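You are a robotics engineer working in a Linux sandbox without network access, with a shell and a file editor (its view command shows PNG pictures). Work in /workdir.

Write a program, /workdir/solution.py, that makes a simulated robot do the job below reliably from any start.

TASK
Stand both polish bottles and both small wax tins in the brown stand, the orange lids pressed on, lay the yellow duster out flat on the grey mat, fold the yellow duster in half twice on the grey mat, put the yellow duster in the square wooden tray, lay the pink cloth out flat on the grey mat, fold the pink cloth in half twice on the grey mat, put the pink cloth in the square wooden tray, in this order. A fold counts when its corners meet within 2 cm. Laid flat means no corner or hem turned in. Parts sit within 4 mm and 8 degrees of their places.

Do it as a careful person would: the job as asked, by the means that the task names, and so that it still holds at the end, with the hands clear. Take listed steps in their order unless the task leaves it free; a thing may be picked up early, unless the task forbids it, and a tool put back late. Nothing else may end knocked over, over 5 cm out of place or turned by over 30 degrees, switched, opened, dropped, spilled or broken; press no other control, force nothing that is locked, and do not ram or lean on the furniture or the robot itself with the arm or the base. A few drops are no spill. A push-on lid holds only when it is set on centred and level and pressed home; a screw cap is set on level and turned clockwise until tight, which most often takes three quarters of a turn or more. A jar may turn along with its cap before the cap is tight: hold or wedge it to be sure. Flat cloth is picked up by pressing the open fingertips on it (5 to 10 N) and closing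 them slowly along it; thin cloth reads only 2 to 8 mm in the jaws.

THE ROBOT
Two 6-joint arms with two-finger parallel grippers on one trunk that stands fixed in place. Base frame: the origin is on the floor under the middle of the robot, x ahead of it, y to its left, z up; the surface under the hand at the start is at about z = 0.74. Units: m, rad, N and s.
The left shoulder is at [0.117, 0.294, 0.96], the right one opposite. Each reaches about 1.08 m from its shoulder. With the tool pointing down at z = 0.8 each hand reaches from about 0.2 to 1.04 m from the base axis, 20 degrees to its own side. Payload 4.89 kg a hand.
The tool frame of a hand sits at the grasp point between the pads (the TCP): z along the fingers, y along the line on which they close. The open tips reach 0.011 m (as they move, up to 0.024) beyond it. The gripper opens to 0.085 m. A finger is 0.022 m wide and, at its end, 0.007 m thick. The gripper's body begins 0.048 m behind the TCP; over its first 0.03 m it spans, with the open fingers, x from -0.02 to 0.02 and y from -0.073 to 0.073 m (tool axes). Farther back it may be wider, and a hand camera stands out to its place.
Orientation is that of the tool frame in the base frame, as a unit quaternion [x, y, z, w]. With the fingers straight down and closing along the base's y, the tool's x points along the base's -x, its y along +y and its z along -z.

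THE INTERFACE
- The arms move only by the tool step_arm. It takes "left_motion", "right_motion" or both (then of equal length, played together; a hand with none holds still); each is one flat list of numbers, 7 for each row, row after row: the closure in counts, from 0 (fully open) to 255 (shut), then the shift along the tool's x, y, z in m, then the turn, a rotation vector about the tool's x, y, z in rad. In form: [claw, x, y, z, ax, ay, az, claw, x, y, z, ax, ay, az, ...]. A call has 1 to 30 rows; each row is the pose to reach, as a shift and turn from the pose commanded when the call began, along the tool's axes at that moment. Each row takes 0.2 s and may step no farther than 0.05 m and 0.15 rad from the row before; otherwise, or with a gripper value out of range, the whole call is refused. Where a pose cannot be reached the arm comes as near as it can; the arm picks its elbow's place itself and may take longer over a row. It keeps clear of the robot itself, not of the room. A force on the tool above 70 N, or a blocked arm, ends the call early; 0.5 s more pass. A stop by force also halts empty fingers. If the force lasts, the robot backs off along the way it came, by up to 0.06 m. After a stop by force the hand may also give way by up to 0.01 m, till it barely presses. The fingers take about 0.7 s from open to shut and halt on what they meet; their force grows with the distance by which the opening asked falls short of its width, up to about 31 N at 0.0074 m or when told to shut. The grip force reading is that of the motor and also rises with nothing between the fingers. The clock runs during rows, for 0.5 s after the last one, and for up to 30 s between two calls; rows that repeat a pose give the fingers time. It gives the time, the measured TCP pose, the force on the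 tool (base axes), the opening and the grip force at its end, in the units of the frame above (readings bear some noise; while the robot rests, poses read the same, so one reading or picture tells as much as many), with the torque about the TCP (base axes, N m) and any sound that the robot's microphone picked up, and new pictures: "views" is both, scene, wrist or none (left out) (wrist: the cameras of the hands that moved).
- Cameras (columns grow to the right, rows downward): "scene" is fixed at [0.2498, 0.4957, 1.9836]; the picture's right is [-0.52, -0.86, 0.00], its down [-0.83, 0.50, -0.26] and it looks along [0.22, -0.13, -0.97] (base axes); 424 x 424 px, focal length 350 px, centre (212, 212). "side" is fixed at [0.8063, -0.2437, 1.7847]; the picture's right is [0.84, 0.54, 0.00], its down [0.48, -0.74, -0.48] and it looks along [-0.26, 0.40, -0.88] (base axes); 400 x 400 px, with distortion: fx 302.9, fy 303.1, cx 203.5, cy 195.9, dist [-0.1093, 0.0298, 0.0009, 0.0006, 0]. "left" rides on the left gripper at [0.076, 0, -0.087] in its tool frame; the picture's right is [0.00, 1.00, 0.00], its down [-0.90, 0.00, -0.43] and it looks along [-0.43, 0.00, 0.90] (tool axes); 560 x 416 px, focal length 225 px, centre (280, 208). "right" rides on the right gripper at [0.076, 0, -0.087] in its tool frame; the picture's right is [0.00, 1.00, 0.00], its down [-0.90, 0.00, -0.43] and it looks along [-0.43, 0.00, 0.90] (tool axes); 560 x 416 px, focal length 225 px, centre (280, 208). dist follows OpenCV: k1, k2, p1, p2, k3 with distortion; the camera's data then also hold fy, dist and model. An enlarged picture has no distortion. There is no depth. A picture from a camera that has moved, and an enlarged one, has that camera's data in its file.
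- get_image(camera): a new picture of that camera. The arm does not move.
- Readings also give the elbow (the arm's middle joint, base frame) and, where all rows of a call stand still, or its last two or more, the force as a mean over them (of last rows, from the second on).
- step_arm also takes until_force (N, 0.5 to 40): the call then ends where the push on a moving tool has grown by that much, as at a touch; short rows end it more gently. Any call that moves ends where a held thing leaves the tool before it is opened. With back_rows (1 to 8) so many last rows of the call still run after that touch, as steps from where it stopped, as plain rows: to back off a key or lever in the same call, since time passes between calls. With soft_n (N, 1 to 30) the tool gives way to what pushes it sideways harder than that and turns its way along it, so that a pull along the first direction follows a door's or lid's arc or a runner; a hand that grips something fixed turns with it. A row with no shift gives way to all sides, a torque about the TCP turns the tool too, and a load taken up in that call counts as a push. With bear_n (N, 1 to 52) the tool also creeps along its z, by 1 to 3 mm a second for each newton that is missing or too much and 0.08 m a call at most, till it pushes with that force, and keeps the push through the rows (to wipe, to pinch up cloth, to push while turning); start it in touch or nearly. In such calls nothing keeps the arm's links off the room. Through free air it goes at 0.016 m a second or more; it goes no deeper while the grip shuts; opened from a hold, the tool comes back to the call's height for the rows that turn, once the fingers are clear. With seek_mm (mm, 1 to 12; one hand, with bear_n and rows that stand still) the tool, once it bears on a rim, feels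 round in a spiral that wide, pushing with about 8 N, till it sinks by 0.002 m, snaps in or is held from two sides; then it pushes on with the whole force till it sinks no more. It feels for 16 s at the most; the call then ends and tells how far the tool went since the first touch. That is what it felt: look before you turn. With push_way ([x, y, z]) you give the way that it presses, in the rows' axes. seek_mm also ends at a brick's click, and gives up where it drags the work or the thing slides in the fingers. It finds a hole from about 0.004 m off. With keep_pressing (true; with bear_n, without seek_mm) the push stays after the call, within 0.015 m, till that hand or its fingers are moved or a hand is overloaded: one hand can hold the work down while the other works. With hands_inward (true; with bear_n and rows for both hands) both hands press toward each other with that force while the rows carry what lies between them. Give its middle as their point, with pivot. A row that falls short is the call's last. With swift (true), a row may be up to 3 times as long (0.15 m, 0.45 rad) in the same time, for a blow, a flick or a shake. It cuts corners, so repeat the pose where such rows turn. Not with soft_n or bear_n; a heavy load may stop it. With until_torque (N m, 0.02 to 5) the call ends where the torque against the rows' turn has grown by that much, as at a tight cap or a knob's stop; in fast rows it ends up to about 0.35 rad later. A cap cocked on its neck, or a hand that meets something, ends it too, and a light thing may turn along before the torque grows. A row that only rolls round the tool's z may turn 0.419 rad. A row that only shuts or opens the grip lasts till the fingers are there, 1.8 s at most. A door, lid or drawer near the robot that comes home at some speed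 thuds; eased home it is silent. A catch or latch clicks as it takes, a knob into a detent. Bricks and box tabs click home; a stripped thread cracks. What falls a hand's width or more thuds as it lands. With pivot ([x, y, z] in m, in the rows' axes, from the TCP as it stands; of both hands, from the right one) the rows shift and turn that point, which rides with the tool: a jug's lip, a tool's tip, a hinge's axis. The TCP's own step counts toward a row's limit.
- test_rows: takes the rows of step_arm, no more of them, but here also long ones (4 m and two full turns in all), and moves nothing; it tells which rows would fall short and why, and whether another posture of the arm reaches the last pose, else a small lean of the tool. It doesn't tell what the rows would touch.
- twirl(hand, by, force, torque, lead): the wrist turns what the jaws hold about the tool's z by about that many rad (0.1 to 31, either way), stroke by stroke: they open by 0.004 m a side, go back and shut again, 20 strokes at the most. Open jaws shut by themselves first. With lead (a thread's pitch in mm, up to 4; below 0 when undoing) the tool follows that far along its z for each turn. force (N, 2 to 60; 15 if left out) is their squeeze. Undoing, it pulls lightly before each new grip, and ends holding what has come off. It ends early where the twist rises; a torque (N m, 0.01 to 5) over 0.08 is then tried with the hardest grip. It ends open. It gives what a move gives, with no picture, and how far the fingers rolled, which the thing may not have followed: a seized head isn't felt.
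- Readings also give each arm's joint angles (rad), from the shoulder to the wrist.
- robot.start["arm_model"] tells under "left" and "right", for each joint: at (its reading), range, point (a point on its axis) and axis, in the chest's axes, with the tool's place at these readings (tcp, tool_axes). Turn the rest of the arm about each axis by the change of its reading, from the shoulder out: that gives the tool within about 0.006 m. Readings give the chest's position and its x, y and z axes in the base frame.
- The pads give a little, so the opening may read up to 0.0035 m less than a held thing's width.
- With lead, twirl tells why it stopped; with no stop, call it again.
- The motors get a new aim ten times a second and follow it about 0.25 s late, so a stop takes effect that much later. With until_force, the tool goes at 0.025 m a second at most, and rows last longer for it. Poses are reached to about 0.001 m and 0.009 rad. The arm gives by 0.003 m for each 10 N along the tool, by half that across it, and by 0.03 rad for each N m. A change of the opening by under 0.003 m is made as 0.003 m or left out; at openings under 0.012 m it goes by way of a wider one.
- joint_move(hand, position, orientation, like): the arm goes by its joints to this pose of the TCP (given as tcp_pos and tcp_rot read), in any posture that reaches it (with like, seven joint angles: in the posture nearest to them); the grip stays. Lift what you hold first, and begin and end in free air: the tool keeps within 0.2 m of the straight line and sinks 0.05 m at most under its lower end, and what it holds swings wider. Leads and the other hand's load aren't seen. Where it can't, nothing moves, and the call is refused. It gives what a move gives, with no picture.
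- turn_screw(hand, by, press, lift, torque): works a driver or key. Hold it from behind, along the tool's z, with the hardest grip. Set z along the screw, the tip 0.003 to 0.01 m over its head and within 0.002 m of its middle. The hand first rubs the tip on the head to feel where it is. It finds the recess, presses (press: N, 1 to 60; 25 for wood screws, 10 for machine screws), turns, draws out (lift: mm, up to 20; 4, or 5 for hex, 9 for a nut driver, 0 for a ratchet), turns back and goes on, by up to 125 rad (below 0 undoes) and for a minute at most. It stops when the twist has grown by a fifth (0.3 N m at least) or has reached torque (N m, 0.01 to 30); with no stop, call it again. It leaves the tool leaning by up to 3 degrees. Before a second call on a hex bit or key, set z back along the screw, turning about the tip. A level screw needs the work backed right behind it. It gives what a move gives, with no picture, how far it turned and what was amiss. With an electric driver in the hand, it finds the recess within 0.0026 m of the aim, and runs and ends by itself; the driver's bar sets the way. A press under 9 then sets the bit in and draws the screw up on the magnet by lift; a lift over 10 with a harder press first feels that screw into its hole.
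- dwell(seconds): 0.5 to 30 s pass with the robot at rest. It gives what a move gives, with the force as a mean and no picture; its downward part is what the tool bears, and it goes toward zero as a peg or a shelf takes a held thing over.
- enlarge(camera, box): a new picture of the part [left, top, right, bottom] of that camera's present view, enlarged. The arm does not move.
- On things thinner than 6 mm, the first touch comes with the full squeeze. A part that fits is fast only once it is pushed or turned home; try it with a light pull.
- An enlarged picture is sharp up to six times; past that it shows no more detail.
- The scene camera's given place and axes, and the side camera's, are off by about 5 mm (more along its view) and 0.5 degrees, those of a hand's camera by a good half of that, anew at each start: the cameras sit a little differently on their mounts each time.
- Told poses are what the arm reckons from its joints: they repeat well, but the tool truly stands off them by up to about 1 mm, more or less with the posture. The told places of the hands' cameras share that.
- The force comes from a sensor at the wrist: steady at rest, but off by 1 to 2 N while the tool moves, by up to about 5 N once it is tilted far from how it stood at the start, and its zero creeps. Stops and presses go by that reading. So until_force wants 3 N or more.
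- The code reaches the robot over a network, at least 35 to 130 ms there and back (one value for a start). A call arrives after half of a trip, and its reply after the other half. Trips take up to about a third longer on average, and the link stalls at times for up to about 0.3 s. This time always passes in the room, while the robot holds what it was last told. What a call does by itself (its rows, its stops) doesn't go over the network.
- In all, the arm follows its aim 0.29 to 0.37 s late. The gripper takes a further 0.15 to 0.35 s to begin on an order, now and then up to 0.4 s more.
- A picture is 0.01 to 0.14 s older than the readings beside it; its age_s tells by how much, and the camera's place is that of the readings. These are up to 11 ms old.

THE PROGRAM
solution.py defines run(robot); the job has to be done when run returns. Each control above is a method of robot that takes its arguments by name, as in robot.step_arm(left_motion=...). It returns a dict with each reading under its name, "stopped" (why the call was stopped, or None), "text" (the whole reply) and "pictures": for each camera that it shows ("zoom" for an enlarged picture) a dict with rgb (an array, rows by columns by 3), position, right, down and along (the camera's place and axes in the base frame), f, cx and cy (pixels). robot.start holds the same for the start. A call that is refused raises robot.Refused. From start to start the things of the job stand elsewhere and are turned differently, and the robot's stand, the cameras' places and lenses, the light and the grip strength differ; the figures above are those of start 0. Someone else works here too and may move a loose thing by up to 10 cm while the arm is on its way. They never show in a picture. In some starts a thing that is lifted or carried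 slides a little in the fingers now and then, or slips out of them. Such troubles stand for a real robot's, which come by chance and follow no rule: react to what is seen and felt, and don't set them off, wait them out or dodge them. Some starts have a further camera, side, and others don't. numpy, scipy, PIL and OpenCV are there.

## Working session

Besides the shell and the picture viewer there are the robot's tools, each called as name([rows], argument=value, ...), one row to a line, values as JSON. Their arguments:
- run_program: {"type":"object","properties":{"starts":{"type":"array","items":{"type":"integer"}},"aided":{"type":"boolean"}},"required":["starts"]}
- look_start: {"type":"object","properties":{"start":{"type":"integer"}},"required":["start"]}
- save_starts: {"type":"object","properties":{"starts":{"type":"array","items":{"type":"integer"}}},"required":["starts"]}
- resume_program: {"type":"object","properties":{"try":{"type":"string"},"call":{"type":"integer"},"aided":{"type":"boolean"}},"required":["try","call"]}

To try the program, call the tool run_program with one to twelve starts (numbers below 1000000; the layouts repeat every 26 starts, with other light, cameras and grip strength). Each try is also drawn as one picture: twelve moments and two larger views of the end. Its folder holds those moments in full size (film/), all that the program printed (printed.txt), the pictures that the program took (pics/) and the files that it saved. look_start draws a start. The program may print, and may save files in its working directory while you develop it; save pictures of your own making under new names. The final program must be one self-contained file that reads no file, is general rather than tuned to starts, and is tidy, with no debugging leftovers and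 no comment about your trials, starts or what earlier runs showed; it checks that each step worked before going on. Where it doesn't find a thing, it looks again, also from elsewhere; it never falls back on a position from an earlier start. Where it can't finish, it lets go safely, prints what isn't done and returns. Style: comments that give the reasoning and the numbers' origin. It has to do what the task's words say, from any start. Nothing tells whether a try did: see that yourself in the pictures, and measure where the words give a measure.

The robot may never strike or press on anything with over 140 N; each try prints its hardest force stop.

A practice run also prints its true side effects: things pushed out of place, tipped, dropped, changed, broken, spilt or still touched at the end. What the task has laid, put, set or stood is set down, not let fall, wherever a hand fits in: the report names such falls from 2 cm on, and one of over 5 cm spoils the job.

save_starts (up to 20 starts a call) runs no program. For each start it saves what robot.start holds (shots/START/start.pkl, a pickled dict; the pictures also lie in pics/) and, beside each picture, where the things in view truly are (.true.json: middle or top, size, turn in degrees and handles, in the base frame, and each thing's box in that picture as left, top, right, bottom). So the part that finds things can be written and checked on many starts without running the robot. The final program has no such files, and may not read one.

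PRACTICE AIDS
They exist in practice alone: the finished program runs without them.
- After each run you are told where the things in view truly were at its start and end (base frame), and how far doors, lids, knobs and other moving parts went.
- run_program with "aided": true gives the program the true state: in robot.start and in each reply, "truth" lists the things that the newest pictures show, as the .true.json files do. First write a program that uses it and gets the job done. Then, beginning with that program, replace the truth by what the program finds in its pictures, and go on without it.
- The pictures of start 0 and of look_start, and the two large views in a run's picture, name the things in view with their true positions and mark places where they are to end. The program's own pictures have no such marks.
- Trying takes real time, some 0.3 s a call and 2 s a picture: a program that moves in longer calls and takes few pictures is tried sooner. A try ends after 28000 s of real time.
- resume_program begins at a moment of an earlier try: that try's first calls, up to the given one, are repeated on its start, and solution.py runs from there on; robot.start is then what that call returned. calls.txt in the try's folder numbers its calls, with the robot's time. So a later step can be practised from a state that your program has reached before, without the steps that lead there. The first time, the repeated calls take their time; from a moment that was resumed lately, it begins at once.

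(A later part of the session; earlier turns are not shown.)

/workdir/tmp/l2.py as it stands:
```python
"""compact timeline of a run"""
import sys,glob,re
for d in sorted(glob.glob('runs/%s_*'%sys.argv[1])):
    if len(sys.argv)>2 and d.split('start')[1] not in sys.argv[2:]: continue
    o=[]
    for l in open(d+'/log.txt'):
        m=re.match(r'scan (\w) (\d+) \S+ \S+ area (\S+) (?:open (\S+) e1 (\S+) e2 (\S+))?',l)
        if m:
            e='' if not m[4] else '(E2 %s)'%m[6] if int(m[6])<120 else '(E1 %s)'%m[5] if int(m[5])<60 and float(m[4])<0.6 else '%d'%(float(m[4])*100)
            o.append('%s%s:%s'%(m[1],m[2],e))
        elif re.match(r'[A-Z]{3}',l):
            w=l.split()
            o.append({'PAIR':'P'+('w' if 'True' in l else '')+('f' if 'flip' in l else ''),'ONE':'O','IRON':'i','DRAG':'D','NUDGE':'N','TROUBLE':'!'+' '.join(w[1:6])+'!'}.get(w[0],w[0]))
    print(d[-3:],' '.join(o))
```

```bash
cd /workdir; export PYTHONPATH=$PYTHONPATH:tmp; cat tmp/g2.py; sed -i 's/FOLD2|/FOLD2|ALIGN|/' tmp/g2.py; python3 tmp/g2.py 077 | cut -c1-200 | head -150
```

```text
"""corners in the packet/strip frame: u toward the open side of the last fold, v across; sorted by truth order"""
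import sys,glob,re,ast,numpy as np
for d in sorted(glob.glob('runs/%s_*'%sys.argv[1])):
    if len(sys.argv)>2 and d.split('start')[1] not in sys.argv[2:]: continue
    L=open(d+'/log.txt').read().replace('array','').split('\n'); act=None; info=''
    for l in L:
        if re.match('FOLD|STOW|SHIFT',l): act=l.split()[0]; info=' '.join(l.split()[1:5]) if act!='STOW' and act!='SHIFT' else ''
        elif re.match('[A-Z]{3}',l) and not l.startswith('TROUBLE'): act=None
        elif l.startswith('  lifted') and act: info+=' g'+str([round(x[0]*1000,1) for x in ast.literal_eval(l[l.index('['):])])
        elif l.startswith('scan') and '[[' in l:
            c=np.array(ast.literal_eval(l[l.index('[['):])); w=l.split()
            if act and act!='SHIFT':
                import pickle
                p=pickle.load(open('%s/scan_%s%02d.pkl'%(d,w[1],int(w[2])),'rb')); u=np.array(p['open_side'],float); v=np.array([-u[1],u[0]])
                q=np.column_stack([c[:,:2]@u,c[:,:2]@v,c[:,2]-p['floor']])*1000
                if act=='FOLD1':
                    pr=[(0,1),(3,2)] if np.linalg.norm(c[0]-c[1])<np.linalg.norm(c[0]-c[3]) else [(0,3),(1,2)]
                    s=' '.join('%d-%d(%d,%d z%d,%d)'%(a,b,*(q[a,:2]-q[b,:2]).round(),q[a,2],q[b,2]) for a,b in pr)+' z0 '+str((prev[:,2]*1000-742).round().astype(int).tolist())
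                else:
                    m=np.array(p['centre'])
                    sv=np.sign((c[:,:2].mean(0)-m)@v)
                    q[:,:2]-=q[:,:2].mean(0); q[:,1]*=sv
                    xy=np.linalg.norm(q[:,None,:2]-q[:,:2],axis=2).max()
                    s=' '.join('(%d,%d,%d)'%tuple(x.round()) for x in q)+' xy %d 3d %d'%(xy,np.linalg.norm(q[:,None]-q,axis=2).max())
                print(d[-3:],w[1]+w[2],act,s,'|',info)
            prev=c; act=None
208 y35 FOLD1 0-3(8,12 z9,11) 1-2(6,6 z1,11) z0 [1, 17, 1, 9] | tip 1.1 curls [12, g[2.4, 2.4]
208 y37 FOLD2 (8,-2,1) (1,0,4) (1,4,16) (-9,-2,1) xy 17 3d 19 | tip 0.85 excess 0.0 g[5.2, 3.6]
209 y9 FOLD1 0-3(-5,-4 z10,1) 1-2(-7,-6 z4,1) z0 [6, 1, 10, 19] | tip 1.1 curls [1, g[2.3, 2.3]
209 y10 FOLD2 (-9,6,6) (-5,-1,10) (15,-6,1) (-2,2,9) xy 26 3d 27 | tip 0.85 excess 0.0 g[3.6, 4.8]
209 y36 FOLD1 0-3(2,-9 z1,6) 1-2(-1,-11 z9,6) z0 [17, 16, 1, 1] | tip 1.1 curls [19, g[2.3, 2.3]
210 y13 FOLD1 0-3(12,18 z20,1) 1-2(-3,12 z9,7) z0 [16, 9, 1, 14] | tip 0.85 curls [12, g[2.0, 2.4]
210 y15 FOLD2 (2,4,1) (-8,4,18) (12,6,10) (-6,-14,5) xy 27 3d 28 | tip 0.6 excess 0.0 g[4.4, 3.6]
210 y18 STOW (11,7,1) (-16,1,17) (9,4,13) (-4,-12,6) xy 26 3d 31 |  g[3.2]
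210 p12 FOLD1 0-3(-2,5 z8,1) 1-2(3,13 z4,13) z0 [5, 1, 1, 7] | tip 0.85 curls [7, g[2.4, 2.0]
210 p14 FOLD2 (-4,-6,1) (-10,8,7) (14,2,15) (0,-5,2) xy 24 3d 25 | tip 0.6 excess 0.0 g[10.4, 3.6]
211 y8 FOLD1 0-3(-6,-6 z13,1) 1-2(-9,5 z5,5) z0 [11, 1, 1, 1] | tip 1.1 curls [6, g[2.3, 2.3]
211 y10 FOLD2 (-4,-7,1) (-3,-1,8) (2,14,4) (4,-5,1) xy 21 3d 22 | tip 1.1 excess 0.0 g[4.7, 3.6]
211 y40 FOLD1 0-3(12,-6 z8,6) 1-2(0,0 z1,11) z0 [6, 13, 3, 1] | tip 1.1 curls [3, g[2.3, 2.3]
212 y12 FOLD1 0-3(1,7 z5,13) 1-2(7,4 z1,9) z0 [6, 12, 7, 10] | tip 1.1 curls [4, g[2.3, 2.3]
212 y13 FOLD2 (10,-7,12) (8,-5,8) (-13,8,1) (-5,3,16) xy 27 3d 29 | tip 1.1 excess 0.2 g[4.2, 7.2]
213 y4 FOLD1 0-3(8,-4 z1,3) 1-2(6,-7 z1,1) z0 [1, 2, 1, 1] | tip 1.1 curls [4, g[2.4, 2.4]
213 y6 FOLD2 (12,2,1) (0,-2,4) (2,-2,5) (-14,3,1) xy 26 3d 26 | tip 0.85 excess 0.0 g[11.9, 4.6]
213 y20 FOLD1 0-3(-4,4 z8,6) 1-2(-15,8 z15,10) z0 [1, 9, 1, 1] | tip 1.1 curls [4, g[2.4, 2.4]
213 y22 FOLD2 (14,0,5) (-34,-5,1) (5,7,1) (15,-3,5) xy 49 3d 49 | tip 0.85 excess 0.0 g[6.6, 8.0]
214 y15 FOLD1 0-3(8,13 z5,1) 1-2(-11,7 z8,4) z0 [1, 4, 2, 19] | tip 1.1 curls [5, g[2.3, 2.3]
214 y17 FOLD2 (-2,3,7) (-10,2,1) (12,2,1) (-2,-8,4) xy 22 3d 22 | tip 0.85 excess 0.0 g[4.0, 4.3]
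215 y6 FOLD1 0-3(11,1 z1,3) 1-2(0,-1 z11,13) z0 [1, 1, 6, 1] | tip 1.1 curls [0, g[2.4, 2.4]
215 y7 FOLD2 (1,1,7) (3,4,1) (-4,4,1) (1,-8,8) xy 13 3d 14 | tip 1.1 excess 0.0 g[4.4, 3.2]
215 y16 FOLD1 0-3(10,7 z2,4) 1-2(3,7 z6,5) z0 [4, 1, 1, 2] | tip 1.1 curls [4, g[2.4, 2.4]
215 y17 FOLD2 (7,10,1) (1,-7,2) (-1,-6,1) (-6,3,8) xy 18 3d 18 | tip 1.1 excess 0.0 g[4.0, 4.8]
216 y19 FOLD1 0-3(11,-13 z1,16) 1-2(2,-5 z3,12) z0 [9, 13, 9, 16] | tip 1.1 curls [14, g[2.3, 2.3]
216 y21 FOLD2 (16,-4,2) (4,4,5) (8,6,16) (-28,-6,1) xy 45 3d 45 | tip 0.85 excess 0.0 g[4.1, 4.1]
216 y33 FOLD1 0-3(18,-8 z6,22) 1-2(-5,-13 z1,16) z0 [1, 22, 5, 18] | tip 1.1 curls [6, g[2.3, 2.3]Traceback (most recent call last):
  File "/workdir/tmp/g2.py", line 14, in <module>
    p=pickle.load(open('%s/scan_%s%02d.pkl'%(d,w[1],int(w[2])),'rb')); u=np.array(p['open_side'],float); v=np.array([-u[1],u[0]])
                                                                                                                      ~^^^
IndexError: too many indices for array: array is 0-dimensional, but 1 were indexed
```

```bash
cd /workdir; export PYTHONPATH=$PYTHONPATH:tmp; sed -i "s/u=np.array(p\['open_side'\],float)/u=np.array(p['open_side'] if p['open_side'] is not None else [1,0],float)/" tmp/g2.py; python3 tmp/g2.py 077 220 227 231 | cut -c1-200; echo; python3 tmp/g2.py 072 | cut -c1-160; python3 tmp/l2.py 072; diff <(grep -n "hump" old/src_2220/60_cloth.py) <(grep -n "hump" src/60_cloth.py)
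```

```text
220 y12 FOLD1 0-3(9,-45 z7,1) 1-2(10,-19 z1,1) z0 [7, 1, 10, 4] | tip 0.85 curls [7, g[2.5, 2.5]
227 y10 FOLD1 0-3(13,-20 z20,1) 1-2(-6,-5 z7,4) z0 [3, 1, 3, 17] | tip 0.85 curls [3, g[2.3, 2.3]
227 y11 FOLD2 (4,2,19) (-3,4,1) (12,6,4) (-12,-11,4) xy 29 3d 29 | tip 1.1 excess 0.0 g[4.4, 4.4]
231 y8 FOLD1 0-3(9,9 z3,4) 1-2(-6,19 z1,6) z0 [1, 14, 1, 1] | tip 1.1 curls [1, g[2.3, 2.3]
231 y9 FOLD2 (11,3,14) (-10,-7,4) (4,5,1) (-4,-1,8) xy 23 3d 25 | tip 1.1 excess 0.0 g[4.9, 3.5]
231 y23 FOLD1 0-3(17,28 z1,3) 1-2(-3,20 z1,5) z0 [11, 12, 1, 1] | tip 1.1 curls [13, g[2.3, 2.3]
231 y24 FOLD2 (14,3,19) (0,-5,11) (7,5,1) (-22,-2,8) xy 37 3d 38 | tip 1.1 excess 0.0 g[3.5, 4.9]

158 y9 FOLD1 0-3(-1,6 z14,1) 1-2(-1,14 z3,1) z0 [9, 1, 4, 12] | tip 0.85 span 0.268 g[2.4, 2.4]
158 y11 FOLD2 (13,2,11) (-28,5,1) (-3,1,2) (19,-9,1) xy 49 3d 49 | hump 0.036 tip 0.85 g[4.1, 4.1]
159 y5 FOLD1 0-3(-6,2 z4,5) 1-2(-10,7 z5,7) z0 [1, 1, 1, 1] | tip 1.1 span 0.263 g[2.4, 2.4]
159 y6 FOLD2 (0,2,7) (-12,2,1) (2,2,1) (9,-7,5) xy 22 3d 23 | hump 0.036 tip 1.1 g[3.6, 12.4]
159 y8 STOW (-1,2,7) (-2,-2,1) (0,3,2) (3,-4,6) xy 7 3d 8 |  g[3.6]
159 p5 FOLD1 0-3(-4,-8 z8,9) 1-2(-9,-9 z9,4) z0 [1, 7, 1, 1] | tip 1.1 span 0.265 g[2.4, 2.4]
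159 p6 FOLD2 (-3,4,1) (-9,-2,14) (13,-4,9) (0,2,2) xy 22 3d 22 | hump 0.05 tip 1.1 g[4.0, 10.0]
160 y9 FOLD1 0-3(-7,-4 z13,11) 1-2(-14,-16 z14,1) z0 [9, 11, 9, 1] | tip 1.1 span 0.265 g[2.2, 2.2]
160 y10 FOLD2 (-11,6,1) (-9,-9,19) (19,-3,1) (2,5,1) xy 31 3d 33 | hump 0.05 tip 1.1 g[3.3, 4.4]
160 y12 STOW (-5,6,1) (-12,-9,20) (12,-3,1) (4,6,1) xy 24 3d 31 |  g[3.0]
161 y6 FOLD1 0-3(-2,5 z3,1) 1-2(-8,8 z5,5) z0 [1, 3, 1, 9] | tip 1.1 span 0.266 g[2.4, 2.4]
161 y15 FOLD1 0-3(-5,1 z2,1) 1-2(-7,4 z8,4) z0 [1, 5, 1, 5] | tip 1.1 span 0.265 g[2.4, 2.4]
161 y23 FOLD1 0-3(-1,-1 z6,2) 1-2(-4,2 z9,6) z0 [5, 5, 1, 6] | tip 1.1 span 0.265 g[2.4, 2.4]
163 y7 FOLD1 0-3(-5,-2 z2,2) 1-2(-14,-14 z17,1) z0 [1, 15, 6, 1] | tip 1.1 span 0.26 g[2.6, 2.6]
163 y8 FOLD2 (-7,6,1) (-4,-11,22) (5,1,3) (5,4,1) xy 17 3d 27 | hump 0.05 tip 1.1 g[3.8, 4.5]
163 y10 STOW (-6,5,1) (-3,-11,23) (5,2,3) (4,4,2) xy 17 3d 27 |  g[2.6]
163 y11 STOW (-4,7,1) (-9,-15,22) (7,3,3) (6,6,2) xy 25 3d 32 |  g[1.9]
163 y12 STOW (4,3,1) (-19,-7,22) (9,1,5) (7,3,3) xy 29 3d 33 |  g[3.2]
166 y14 FOLD1 0-3(18,-3 z4,23) 1-2(0,-4 z10,13) z0 [8, 1, 13, 16] | tip 0.85 span 0.267 g[2.5, 2.5]
166 y15 FOLD2 (11,1,8) (4,0,1) (-19,14,1) (4,-16,26) xy 37 3d 45 | hump 0.05 tip 0.6 g[4.3, 4.0]
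167 y18 FOLD1 0-3(0,-7 z1,14) 1-2(-13,-20 z1,8) z0 [16, 12, 4, 7] | tip 0.85 span 0.26 g[2.5, 2.5]
167 y19 FOLD2 (15,-4,1) (-11,-9,5) (0,11,1) (-5,3,17) xy 26 3d 26 | hump 0.05 tip 1.1 g[9.5, 3.5]
174 y10 FOLD1 0-3(-6,2 z6,8) 1-2(-4,4 z3,1) z0 [1, 1, 13, 1] | tip 1.1 span 0.267 g[2.4, 2.4]
174 y11 FOLD2 (-4,6,10) (-13,0,3) (-7,4,8) (24,-11,4) xy 38 3d 38 | hump 0.036 tip 1.1 g[7.6, 4.8]
175 y5 FOLD1 0-3(-6,-6 z20,10) 1-2(-2,-3 z4,1) z0 [19, 1, 9, 1] | tip 0.85 span 0.265 g[2.4, 2.4]
175 y6 FOLD2 (-15,19,1) (-4,-5,9) (13,-14,4) (6,-1,1) xy 43 3d 43 | hump 0.05 tip 1.1 g[4.8, 3.6]
175 y12 FOLD1 0-3(3,-1 z1,8) 1-2(-3,0 z12,16) z0 [9, 1, 12, 2] | tip 0.85 span 0.264 g[2.4, 2.4]
175 y13 FOLD2 (6,-3,3) (3,5,1) (-5,0,1) (-5,-2,10) xy 11 3d 13 | hump 0.05 tip 1.1 g[5.2, 10.4]
176 y7 FOLD1 0-3(15,-8 z2,11) 1-2(4,-5 z7,6) z0 [1, 1, 1, 10] | tip 1.1 span 0.269 g[2.3, 2.3]
176 y9 FOLD2 (6,1,2) (8,-5,13) (4,2,13) (-18,1,4) xy 26 3d 28 | hump 0.036 tip 0.85 g[7.5, 6.0]
176 y11 STOW (3,2,3) (2,-3,9) (1,0,9) (-6,0,1) xy 8 3d 11 |  g[3.9]
179 y6 FOLD1 0-3(2,-1 z3,1) 1-2(-6,-7 z7,1) z0 [1, 3, 4, 11] | tip 1.1 span 0.263 g[2.5, 2.5]
179 y7 FOLD2 (3,-1,4) (-11,2,1) (7,2,1) (1,-4,3) xy 18 3d 18 | hump 0.05 tip 1.1 g[4.4, 4.0]
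179 y9 STOW (0,1,7) (-4,0,1) (4,4,3) (0,-4,4) xy 8 3d 8 |  g[3.6]
183 y7 FOLD1 0-3(9,11 z6,16) 1-2(4,9 z1,2) z0 [1, 7, 1, 14] | tip 1.1 span 0.26 g[2.3, 2.3]
183 y8 FOLD2 (10,-5,8) (8,-1,4) (-2,7,2) (-16,-2,17) xy 25 3d 27 | hump 0.036 tip 1.1 g[4.9, 6.5]
183 y11 STOW (9,-4,8) (7,0,4) (-2,8,2) (-14,-4,19) xy 23 3d 25 |  g[2.3]
183 y12 STOW (10,-4,10) (9,0,4) (0,9,2) (-19,-5,18) xy 28 3d 31 |  g[2.3]
183 y13 STOW (12,-4,13) (10,8,7) (3,17,4) (-26,-21,17) xy 47 3d 49 |  g[4.0]
158 PARTSFAILED CLOTH y1:24 O y2:51 N y3:51 O y4:45 Pw y5:91 D y6:97 i y7:97 N y8:99 FOLD1 y9:(E1 14) SHIFT y10:(E1 14) FOLD2 y11:(E2 49) UNFOLD O y12:(E1 20) Pw y13:(E1 33) Pw !a pinch caught too little! y14:(E1 33) P !a pinch caught too little! y15:(E1 32) P !a pinch caught too little! y16:(E1 30) P y17:48 P FAILED
159 PARTSFAILED CLOTH y1:19 O y2:33 Pw !a pinch caught too little! y3:35 P y4:97 FOLD1 y5:(E1 12) FOLD2 y6:(E2 23) SHIFT y7:(E2 22) STOW y8:(E2 9) DONE CLOTH p1:24 O p2:23 Pf p3:50 Pw p4:97 FOLD1 p5:(E1 14) FOLD2 p6:(E2 23) SHIFT FAILED
160 PARTSFAILED CLOTH y1:19 O y2:(E1 51) P y3:49 P y4:86 D y5:92 i i i y6:89 D y7:92 Pw y8:100 FOLD1 y9:(E1 25) FOLD2 y10:(E2 34) SHIFT y11:(E2 33) STOW y12:(E2 31) DONE CLOTH p1:26 O p2:27 P p3:50 Pw FAILED
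161 PARTSFAILED CLOTH y1:21 O y2:55 P y3:84 D y4:89 i i i i y5:99 FOLD1 y6:(E1 11) SHIFT y7:(E1 10) !no second fold is within! y8:(E1 10) !no second fold is within! y9:(E1 10) !no second fold is within! y10:(E1 10) !no second fold is within! y11:(E1 10) !no second fold is within! y12:(E1 10) Pw !a pinch caught too little! y13:(E1 11) Pw y14:100 FOLD1 y15:(E1 9) SHIFT y16:(E1 10) !no second fold is within! y17:(E1 10) !no second fold is within! y18:(E1 10) !no second fold is within! y19:(E1 10) !no second fold is within! y20:(E1 10) !no second fold is within! y21:(E1 10) Pw y22:100 FOLD1 y23:(E1 5) SHIFT y24:(E1 5) !no second fold is within! FAILED
163 PARTSFAILED CLOTH y1:18 O y2:28 P y3:64 Pw y4:97 D y5:98 i y6:98 FOLD1 y7:(E1 25) FOLD2 y8:(E2 27) SHIFT y9:(E2 28) STOW !a pinch caught too little! y10:(E2 28) STOW !a pinch caught too little! y11:(E2 32) STOW y12:(E2 34) DONE CLOTH p1:24 O p2:28 P p3:69 P FAILED
166 PARTSFAILED CLOTH y1:18 O y2:28 N y3:30 Pf y4:49 P y5:80 D y6:92 D y7:97 i i y8:97 Pwf !a pinch caught too little! y9:97 Pf y10:98 D y11:99 D y12:98 i i y13:98 FOLD1 y14:(E1 26) FOLD2 y15:(E2 45) UNFOLD O y16:(E1 59) N y17:39 P !a pinch caught too little! y18:(E1 57) Pf FAILED
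167 PARTSFAILED CLOTH y1:18 O y2:28 N y3:28 Pf y4:38 N y5:38 P y6:31 N y7:34 Pf y8:80 P y9:93 D y10:97 D y11:98 i y12:98 Pwf y13:100 D y14:98 i y15:97 D y16:98 i y17:98 FOLD1 y18:(E1 25) FOLD2 y19:(E2 27) SHIFT y20:(E2 27) STOW FAILED
174 PARTSFAILED CLOTH y1:18 O y2:30 N y3:31 P y4:35 P y5:56 Pw y6:95 D y7:97 i y8:97 N y9:99 FOLD1 y10:(E1 7) FOLD2 y11:(E2 39) UNFOLD O !a pinch caught too little! y12:(E2 40) N y13:(E2 40) O !a pinch caught too little! y14:(E2 40) O y15:(E1 26) N y16:(E1 24) P y17:(E1 29) Pw !a pinch caught too little! FAILED
175 PARTSFAILED CLOTH y1:17 O y2:45 Pf y3:75 Pw y4:99 FOLD1 y5:(E1 13) FOLD2 y6:(E2 43) UNFOLD O y7:47 Pf y8:73 Pw y9:98 D y10:100 i y11:100 FOLD1 y12:(E1 8) FOLD2 y13:(E2 14) SHIFT y14:(E2 14) STOW !a pinch caught too little! FAILED
176 PARTSFAILED CLOTH y1:19 O y2:39 N y3:40 O y4:56 Pw y5:98 N y6:99 FOLD1 y7:(E1 19) SHIFT y8:(E1 18) FOLD2 y9:(E2 28) SHIFT y10:(E2 28) STOW y11:(E2 11) DONE CLOTH p1:24 O p2:28 N p3:35 Pw p4:44 P p5:96 D p6:97 i p7:97 N p8:99 FOLD1 FAILED
179 PARTSFAILED CLOTH y1:18 O y2:32 Pf y3:76 P y4:98 D y5:97 FOLD1 y6:(E1 11) FOLD2 y7:(E2 18) SHIFT y8:(E2 17) STOW y9:(E2 9) DONE CLOTH p1:28 O p2:42 Pwf !a pinch caught too little! p3:44 P p4:68 P p5:82 D p6:94 D p7:95 D p8:97 i i FAILED
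183 PARTSFAILED CLOTH y1:20 O y2:33 Pf y3:64 Pwf y4:93 D y5:99 D y6:99 FOLD1 y7:(E1 17) FOLD2 y8:(E2 27) SHIFT y9:(E2 26) SHIFT y10:(E2 25) STOW !a pinch caught too little! y11:(E2 26) STOW !a pinch caught too little! y12:(E2 32) STOW y13:(E2 49) DONE CLOTH p1:24 O p2:31 N p3:33 Pf p4:70 P FAILED
1,5c1,3
< 497:        hump = float(self.hands.chance.choice([0.036, 0.05]))  # dev
< 498:        grips = [Grip(hem.at(hem.length / 2) + inset * hem.inward, hem.along, 0.08, least=FOUR_LAYERS, hump=hump)
< 500:        length = (scan.hems[free].length - grips[0].gap - grips[0].hump) / 2
< 508:        note('FOLD2', 'hump', hump, 'tip', plan.tip, 'span', round(dist(plan.grips[LEFT].xy, plan.grips[RIGHT].xy), 3), V['peeker'], round(plan.turn, 2), [q[4:].round(2) for q in plan.starts.values()])  # dev
< 510:        self.place += grips[0].hump * plan.pull
---
> 563:        grips = [Grip(hem.at(hem.length / 2) + inset * hem.inward, hem.along, 0.08, least=FOUR_LAYERS, hump=0.05)
> 565:        length = (scan.hems[free].length - grips[0].gap - grips[0].hump) / 2
> 590:        self.place += grips[0].hump * plan.pull
```

```bash
cd /workdir; ls -lt exp | head -20; for d in runs/05[4-9]_* runs/06[0-9]_* runs/07[01]_*; do echo "== $d"; grep -h -E "^scan|^[A-Z]{3}|^V|E2|E1" $d/log.txt | cut -c1-170 | head -7; done 2>/dev/null | head -130
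```

```text
total 172
-rw-r--r-- 1 agent agent 1783 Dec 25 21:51 m1.py
-rw-r--r-- 1 agent agent 3409 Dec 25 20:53 lab2.py
-rw-r--r-- 1 agent agent 2081 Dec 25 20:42 k3.py
-rw-r--r-- 1 agent agent 1013 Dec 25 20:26 k2.py
-rw-r--r-- 1 agent agent 1616 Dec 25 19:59 k1.py
-rw-r--r-- 1 agent agent 3617 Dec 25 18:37 s4.py
-rw-r--r-- 1 agent agent 1298 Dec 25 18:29 h5.py
-rw-r--r-- 1 agent agent 4432 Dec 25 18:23 h3.py
-rw-r--r-- 1 agent agent 6188 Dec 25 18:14 h1.py
-rw-r--r-- 1 agent agent 3371 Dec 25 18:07 h4.py
-rw-r--r-- 1 agent agent  308 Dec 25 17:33 h2.py
-rw-r--r-- 1 agent agent 2853 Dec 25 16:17 f3.py
-rw-r--r-- 1 agent agent  232 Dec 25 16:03 f2.py
-rw-r--r-- 1 agent agent 2302 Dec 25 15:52 f1.py
-rw-r--r-- 1 agent agent 2411 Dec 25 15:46 e9.py
-rw-r--r-- 1 agent agent 3270 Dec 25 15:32 e8.py
-rw-r--r-- 1 agent agent 2624 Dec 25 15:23 e7.py
-rw-r--r-- 1 agent agent 2183 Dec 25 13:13 e6.py
-rw-r--r-- 1 agent agent 3641 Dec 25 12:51 e5.py
== runs/054_start131
scan y 1 448.6 739 area 0.0913 open 0.99 e1 296 e2 434 [0.89, 0.22, 0.56, 0.87] [[0.52, 0.414, 0.751], [0.529, 0.127, 0.743], [0.84, 0.121, 0.746], [0.83, 0.417, 0.743]]
OVER {'tip': 0.75, 'verbose': 1, 'out': array([-0.0101, -0.9999])} ['left', 'right'] [ 0.03 -1.  ] [array([0., 0., 0.]), array([0.  , 0.44, 0.  ])]
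scan y 2 488.0 827 area 0.0449 open 0.49 e1 20 e2 313 [0.0, 0.73, 0.0, 0.04] [[0.532, 0.122, 0.76], [0.528, 0.131, 0.743], [0.841, 0.122, 0.745], [0.837, 0.135, 0.759]]
== runs/055_start113
scan y 1 468.1 14 area 0.0459 open 0.51 e1 11 e2 300 [1.0, 0.14, 0.13, 0.41] [[0.724, 0.304, 0.745], [0.43, 0.314, 0.745], [0.424, 0.321, 0.745], [0.72, 0.314, 0.743]]
VEE {'mode': 'vee', 'out': 180, 'insets': (0.055,)} ['left'] 0.294 [array([1.5, 0. , 0. ])]
scan y 2 515.6 186 area 0.0188 open 0.22 e1 66 e2 84 [0.01, 0.0, 0.0, 0.0, 0.0, 0.0] [[0.46, 0.339, 0.75], [0.448, 0.375, 0.743], [0.503, 0.411, 0.752], [0.45, 0.373, 0.7
== runs/056_start113
scan y 1 468.1 16 area 0.0459 open 0.51 e1 11 e2 300 [0.97, 0.0, 0.06, 0.46, 0.64] [[0.724, 0.304, 0.745], [0.43, 0.314, 0.745], [0.424, 0.321, 0.745], [0.72, 0.314, 0.74
VEE {'mode': 'vee', 'out': 180, 'insets': (0.055,), 'tilt': -0.12} ['left'] 0.294 [array([1.5 , 0.13, 0.1 ])]
scan y 2 517.0 173 area 0.0218 open 0.25 e1 126 e2 143 [0.0, 0.0, 0.0, 0.0, 0.0, 0.0, 0.0] [[0.382, 0.307, 0.754], [0.489, 0.311, 0.758], [0.4, 0.292, 0.744], [0.525, 0.3
== runs/057_start113
scan y 1 468.1 15 area 0.0459 open 0.51 e1 11 e2 300 [0.93, 0.12, 0.17, 0.48] [[0.724, 0.304, 0.745], [0.43, 0.314, 0.745], [0.424, 0.321, 0.745], [0.72, 0.314, 0.743]]
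PROBE {'side': 180, 'at': 0.03, 'depth': 0.036, 'h': 0.002, 'follow': 1} torque [-0.07 -0.14  0.01] 4.66
scan y 2 499.6 99 area 0.0450 open 0.49 e1 18 e2 287 [1.0, 0.06, 0.23, 0.02] [[0.72, 0.302, 0.745], [0.436, 0.317, 0.761], [0.434, 0.32, 0.743], [0.716, 0.311, 0.743]]
PROBE {'side': 0, 'at': 0.03, 'depth': 0.045, 'h': 0.002, 'stop': 0.02, 'look': 1, 'follow': 1} torque [-0.07  0.13  0.01] 4.33
scan y 3 531.8 182 area 0.0442 open 0.49 e1 16 e2 282 [0.0, 0.05, 0.08, 0.11] [[0.716, 0.303, 0.747], [0.439, 0.311, 0.757], [0.434, 0.317, 0.743], [0.704, 0.307, 0.743]]
PROBE {'side': 270, 'at': 0.02, 'gap': 0.075, 'stop': 0.03, 'look': 1} torque [ 0.01 -0.06  0.01] 3.88
scan y 4 570.9 308 area 0.0413 open 0.46 e1 12 e2 238 [0.2, 0.12, 1.0, 0.74] [[0.686, 0.274, 0.744], [0.449, 0.295, 0.756], [0.45, 0.292, 0.744], [0.684, 0.281, 0.743]]
== runs/058_start113
scan y 1 468.1 15 area 0.0461 open 0.51 e1 11 e2 300 [0.84, 0.48, 0.22, 0.6] [[0.724, 0.304, 0.745], [0.43, 0.314, 0.745], [0.424, 0.321, 0.745], [0.72, 0.314, 0.743]]
OVER {'mode': 'flip', 'out': array([-0.9978,  0.067 ]), 'insets': (0.016, 0.125), 'depth': 0.036, 'h': 0.002, 'tip': 0.75, 'z': 0.016, 'short': 0.004, 'follow': 1} ['righ
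scan y 2 512.1 158 area 0.0231 open 0.26 e1 153 e2 164 [0.0, 0.01, 0.0, 0.03] [[0.46, 0.309, 0.763], [0.437, 0.318, 0.743], [0.431, 0.325, 0.743], [0.559, 0.426, 0.762]]
== runs/059_start113
scan y 1 468.1 14 area 0.0459 open 0.51 e1 11 e2 300 [0.98, 0.0, 0.1, 0.23, 0.59] [[0.724, 0.304, 0.745], [0.43, 0.314, 0.745], [0.424, 0.321, 0.745], [0.72, 0.314, 0.743
VEE {'mode': 'vee', 'out': 180, 'insets': (0.06,), 'depth': 0.038, 'h': 0.002} ['left'] 0.294 [array([ 1.5 ,  0.04, -0.  ])]
scan y 2 511.3 160 area 0.0224 open 0.27 e1 16 e2 30 [0.09, 0.0, 0.0, 0.04, 0.0] [[0.464, 0.282, 0.743], [0.462, 0.303, 0.746], [0.459, 0.311, 0.746], [0.454, 0.295, 0.74
== runs/060_start113
scan y 1 468.1 15 area 0.0459 open 0.51 e1 11 e2 300 [1.0, 0.0, 0.0, 0.02, 0.41, 0.71] [[0.724, 0.304, 0.745], [0.43, 0.314, 0.745], [0.424, 0.321, 0.745], [0.72, 0.314, 
VEE {'mode': 'vee', 'out': 180, 'insets': (0.026, 0.135), 'depth': 0.036, 'h': 0.002, 's0': -0.03} ['right', 'left'] 0.294 [array([ 1.5 ,  0.04, -0.  ]), array([-1.64,  0
scan y 2 516.5 189 area 0.0244 open 0.28 e1 22 e2 33 [0.0, 0.0, 0.0, 0.01, 0.0] [[0.433, 0.319, 0.743], [0.424, 0.341, 0.76], [0.426, 0.35, 0.751], [0.421, 0.337, 0.743]]
== runs/061_start113
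scan y 1 468.0 16 area 0.0461 open 0.51 e1 11 e2 300 [0.92, 0.54, 0.21, 0.53] [[0.724, 0.304, 0.745], [0.43, 0.314, 0.745], [0.424, 0.321, 0.745], [0.72, 0.314, 0.743]]
scan y 2 503.1 99 area 0.0463 open 0.52 e1 10 e2 300 [1.0, 0.16, 0.13, 0.25] [[0.724, 0.304, 0.745], [0.43, 0.314, 0.745], [0.424, 0.321, 0.746], [0.72, 0.313, 0.743]]
== runs/062_start113
scan y 1 536.2 1010 area 0.0237 open 0.27 e1 11 e2 21 [0.52, 0.0, 0.0, 0.08] [[0.625, 0.205, 0.749], [0.616, 0.21, 0.745], [0.628, 0.214, 0.743], [0.633, 0.222, 0.747]]
SHIFT left [ 0.56  0.28  0.74 -0.79  0.   -0.  ]
scan y 2 562.8 1069 area 0.0238 open 0.27 e1 11 e2 20 [0.0, 0.32, 0.01, 0.0] [[0.909, 0.316, 0.748], [0.903, 0.307, 0.745], [0.9, 0.32, 0.743], [0.892, 0.324, 0.747]]
TRAIL left [ 0.83  0.18  0.74  0.   -0.    0.08] -0.0 [[0.0, 0.0], [0.0, 0.0], [0.04, -0.02], [0.09, -0.04]]
scan y 3 605.7 1202 area 0.0235 open 0.26 e1 9 e2 13 [0.01, 0.45, 0.0, 0.03] [[0.915, 0.014, 0.755], [0.909, 0.014, 0.748], [0.91, 0.014, 0.75], [0.902, 0.017, 0.753]]
== runs/063_start130
PARTSFAILED skipped
CLOTH yellow duster
scan y 1 58.6 89 area 0.0191 open 0.23 e1 154 e2 225 [0.0, 0.03, 0.01, 0.0, 0.02, 0.0, 0.0, 0.25, 0.0] [[0.518, 0.657, 0.745], [0.52, 0.746, 0.741], [0.417, 0.857, 0.769]
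ONE ['left'] [0. 1.] 0.05 -1.6 False
scan y 2 103.5 243 area 0.0258 open 0.30 e1 82 e2 181 [0.0, 0.0, 0.0, 0.0, 0.0, 0.0] [[0.491, 0.517, 0.747], [0.604, 0.451, 0.743], [0.569, 0.377, 0.746], [0.478, 0.534, 
PAIR 0.11 False 0.18 [-1.  0.] plain 0.39
TROUBLE a pinch caught too little
== runs/063_start132
PARTSFAILED skipped
CLOTH yellow duster
scan y 1 57.8 89 area 0.0196 open 0.24 e1 172 e2 263 [0.0, 0.0, 0.25, 0.0, 0.0, 0.0, 0.0] [[0.447, 0.8, 0.747], [0.44, 0.892, 0.741], [0.396, 1.058, 0.753], [0.431, 0.835
ONE ['left'] [0. 1.] 0.05 -1.6 False
scan y 2 102.2 259 area 0.0248 open 0.29 e1 209 e2 264 [0.3, 0.0, 0.0, 0.0, 0.0, 0.01, 0.0] [[0.481, 0.739, 0.749], [0.518, 0.696, 0.743], [0.619, 0.514, 0.761], [0.5, 0.
NUDGE [-0.026 -0.203]
scan y 3 127.2 314 area 0.0320 open 0.36 e1 267 e2 332 [0.08, 0.0, 0.0, 0.0, 0.96] [[0.555, 0.656, 0.749], [0.529, 0.596, 0.743], [0.6, 0.327, 0.758], [0.475, 0.563, 0.75
== runs/063_start133
PARTSFAILED skipped
CLOTH yellow duster
scan y 1 57.7 81 area 0.0158 open 0.19 e1 153 e2 226 [0.0, 0.0, 0.0, 0.0, 0.0, 0.0, 0.0, 0.0] [[0.449, 0.692, 0.742], [0.496, 0.772, 0.741], [0.451, 0.917, 0.759], [0.423
ONE ['left'] [0. 1.] 0.05 -1.6 False
scan y 2 103.9 242 area 0.0299 open 0.35 e1 92 e2 279 [1.0, 0.0, 0.0, 0.0, 0.63, 0.0] [[0.441, 0.57, 0.748], [0.538, 0.393, 0.747], [0.511, 0.365, 0.743], [0.495, 0.644, 
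PAIR 0.29 False 0.14 [1. 0.] flip 0.44
scan y 3 158.7 392 area 0.0544 open 0.60 e1 163 e2 318 [0.37, 0.0, 0.0, 0.0, 0.0, 0.0, 1.0] [[0.559, 0.394, 0.76], [0.561, 0.232, 0.744], [0.821, 0.215, 0.746], [0.756, 0
== runs/063_start134
PARTSFAILED skipped
CLOTH yellow duster
scan y 1 61.6 85 area 0.0148 open 0.19 e1 141 e2 216 [1.0, 0.0, 0.0, 0.0, 0.0, 0.0, 0.0] [[0.77, 0.332, 0.741], [0.776, 0.414, 0.741], [0.716, 0.541, 0.757], [0.744, 0.37
ONE ['left'] [0. 1.] 0.05 -1.6 False
scan y 2 115.2 257 area 0.0238 open 0.29 e1 102 e2 272 [0.05, 0.0, 0.0, 0.96, 0.0, 0.0] [[0.744, 0.22, 0.751], [0.746, 0.01, 0.752], [0.846, -0.008, 0.746], [0.79, 0.258,
PAIR 0.11 False 0.13 [-1.  0.] plain 0.39
scan y 3 173.6 422 area 0.0717 open 0.80 e1 270 e2 407 [0.0, 0.0, 0.0, 0.66, 0.04, 0.0, 0.03] [[0.596, 0.107, 0.744], [0.615, -0.149, 0.743], [0.868, -0.196, 0.747], [0.8
== runs/063_start135
PARTSFAILED skipped
CLOTH yellow duster
scan y 1 59.6 80 area 0.0169 open 0.21 e1 158 e2 229 [0.0, 0.0, 0.0, 0.0, 0.0, 0.39, 0.0, 0.0] [[0.511, 0.729, 0.741], [0.498, 0.805, 0.741], [0.404, 0.932, 0.741], [0.48
ONE ['left'] [0. 1.] 0.05 -1.6 False
scan y 2 104.7 210 area 0.0457 open 0.52 e1 221 e2 419 [0.0, 0.95, 0.0, 0.0, 0.0] [[0.529, 0.249, 0.754], [0.56, 0.445, 0.746], [0.617, 0.659, 0.743], [0.603, 0.393, 0.75
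PAIR 0.15 False 0.15 [1. 0.] flip 0.39
scan y 3 163.0 360 area 0.0672 open 0.74 e1 205 e2 357 [0.0, 0.0, 1.0, 0.56, 0.0, 0.0] [[0.584, 0.225, 0.761], [0.796, 0.272, 0.753], [0.842, 0.472, 0.761], [0.565, 0.399
== runs/063_start137
PARTSFAILED skipped
CLOTH yellow duster
scan y 1 60.5 90 area 0.0145 open 0.18 e1 146 e2 205 [0.0, 0.0, 0.0, 0.0, 0.0] [[0.48, 0.311, 0.741], [0.542, 0.38, 0.741], [0.491, 0.513, 0.774], [0.463, 0.331, 0.741]]
ONE ['left'] [0. 1.] 0.05 -1.6 False
scan y 2 109.3 264 area 0.0218 open 0.26 e1 146 e2 230 [0.0, 0.0, 0.0, 0.0, 0.0, 0.0, 0.01] [[0.54, 0.272, 0.755], [0.592, 0.18, 0.755], [0.547, 0.042, 0.766], [0.563, 0.
PAIR 0.11 False 0.13 [-1.  0.] plain 0.44
scan y 3 164.9 437 area 0.0324 open 0.37 e1 262 e2 273 [0.25, 0.0, 0.0, 0.0] [[0.435, 0.152, 0.743], [0.543, 0.117, 0.743], [0.404, -0.105, 0.755], [0.458, 0.163, 0.754]]
== runs/063_start138
PARTSFAILED skipped
CLOTH yellow duster
scan y 1 58.6 89 area 0.0166 open 0.19 e1 147 e2 210 [1.0, 0.0, 0.79, 0.0, 0.0] [[0.52, 0.774, 0.741], [0.507, 0.841, 0.741], [0.416, 0.956, 0.741], [0.473, 0.787, 0.75]]
ONE ['left'] [0. 1.] 0.05 -1.6 False
scan y 2 104.9 262 area 0.0216 open 0.26 e1 130 e2 260 [0.0, 0.0, 0.07, 0.01, 0.99, 0.0] [[0.536, 0.478, 0.743], [0.599, 0.596, 0.743], [0.621, 0.724, 0.741], [0.511, 0.5
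NUDGE [ 0.038 -0.211]
scan y 3 128.2 313 area 0.0215 open 0.25 e1 125 e2 263 [0.0, 0.01, 0.03, 1.0, 0.0, 0.0, 0.0] [[0.581, 0.275, 0.743], [0.631, 0.408, 0.743], [0.633, 0.533, 0.743], [0.554,
== runs/063_start139
PARTSFAILED skipped
CLOTH yellow duster
scan y 1 57.9 89 area 0.0166 open 0.19 e1 157 e2 216 [0.0, 0.0, 0.0, 0.0, 0.0, 0.0, 0.0, 0.0] [[0.472, 0.739, 0.743], [0.523, 0.826, 0.741], [0.427, 0.95, 0.755], [0.488,
ONE ['left'] [0. 1.] 0.05 -2.4 False
scan y 2 113.9 314 area 0.0145 open 0.17 e1 145 e2 154 [0.0, 0.0, 0.0, 0.0, 0.06] [[0.602, 0.539, 0.757], [0.488, 0.588, 0.775], [0.626, 0.655, 0.76], [0.522, 0.555, 0.74
ONE ['left'] [0. 1.] 0.05 -1.6 False
scan y 3 159.9 460 area 0.0324 open 0.37 e1 204 e2 279 [0.04, 0.0, 0.0, 0.0, 0.0, 0.0, 0.0, 0.34] [[0.488, 0.481, 0.743], [0.6, 0.652, 0.743], [0.61, 0.373, 0.743], [0.52
== runs/063_start148
PARTSFAILED skipped
CLOTH yellow duster
scan y 1 57.7 81 area 0.0148 open 0.18 e1 127 e2 202 [0.0, 0.0, 0.0, 0.0, 0.0, 0.0, 0.0, 0.0] [[0.572, 0.663, 0.749], [0.6, 0.751, 0.741], [0.549, 0.862, 0.777], [0.548, 
ONE ['left'] [0. 1.] 0.05 -1.6 False
scan y 2 103.9 251 area 0.0228 open 0.27 e1 48 e2 208 [0.0, 0.0, 0.0, 0.0, 0.0, 0.0, 0.0, 0.0, 0.0] [[0.545, 0.548, 0.757], [0.679, 0.403, 0.745], [0.649, 0.402, 0.769], 
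NUDGE [-0.015 -0.214]
scan y 3 127.5 301 area 0.0258 open 0.30 e1 73 e2 249 [0.0, 0.0, 0.0, 0.0, 0.85, 0.0, 0.0, 0.0] [[0.529, 0.339, 0.754], [0.664, 0.189, 0.744], [0.632, 0.19, 0.762], [0.54
== runs/063_start149
PARTSFAILED skipped
CLOTH yellow duster
scan y 1 55.4 86 area 0.0125 open 0.17 e1 171 e2 230 [0.76, 0.0, 0.0, 0.0, 0.0, 0.0, 0.0, 0.0, 0.0, 0.0, 0.0] [[0.436, 0.68, 0.741], [0.425, 0.749, 0.741], [0.299, 0.865,
ONE ['left'] [0. 1.] 0.05 -1.6 False
scan y 2 102.8 251 area 0.0452 open 0.51 e1 228 e2 403 [0.02, 0.0, 0.12, 0.0] [[0.527, 0.627, 0.741], [0.553, 0.37, 0.743], [0.488, 0.226, 0.747], [0.646, 0.433, 0.743]]
PAIR 0.13 False 0.16 [1. 0.] plain 0.43
scan y 3 154.2 392 area 0.0669 open 0.74 e1 182 e2 371 [0.84, 0.01, 0.0, 0.02, 0.04, 0.56] [[0.43, 0.405, 0.75], [0.43, 0.249, 0.75], [0.738, 0.199, 0.744], [0.683, 0.372
== runs/063_start153
PARTSFAILED skipped
CLOTH yellow duster
scan y 1 58.3 83 area 0.0149 open 0.18 e1 148 e2 224 [0.0, 0.0, 0.0, 0.0, 0.0, 0.0, 0.0] [[0.612, 0.409, 0.748], [0.603, 0.505, 0.741], [0.487, 0.594, 0.763], [0.57, 0.44
ONE ['left'] [0. 1.] 0.042 -2.2 False
TROUBLE a pinch caught too little
scan y 2 94.3 173 area 0.0151 open 0.18 e1 148 e2 223 [0.0, 0.0, 0.0, 0.0, 0.0, 0.0] [[0.6, 0.402, 0.747], [0.603, 0.503, 0.741], [0.491, 0.596, 0.766], [0.542, 0.427, 0.
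ONE ['left'] [0. 1.] 0.042 2.5 False
== runs/063_start157
```

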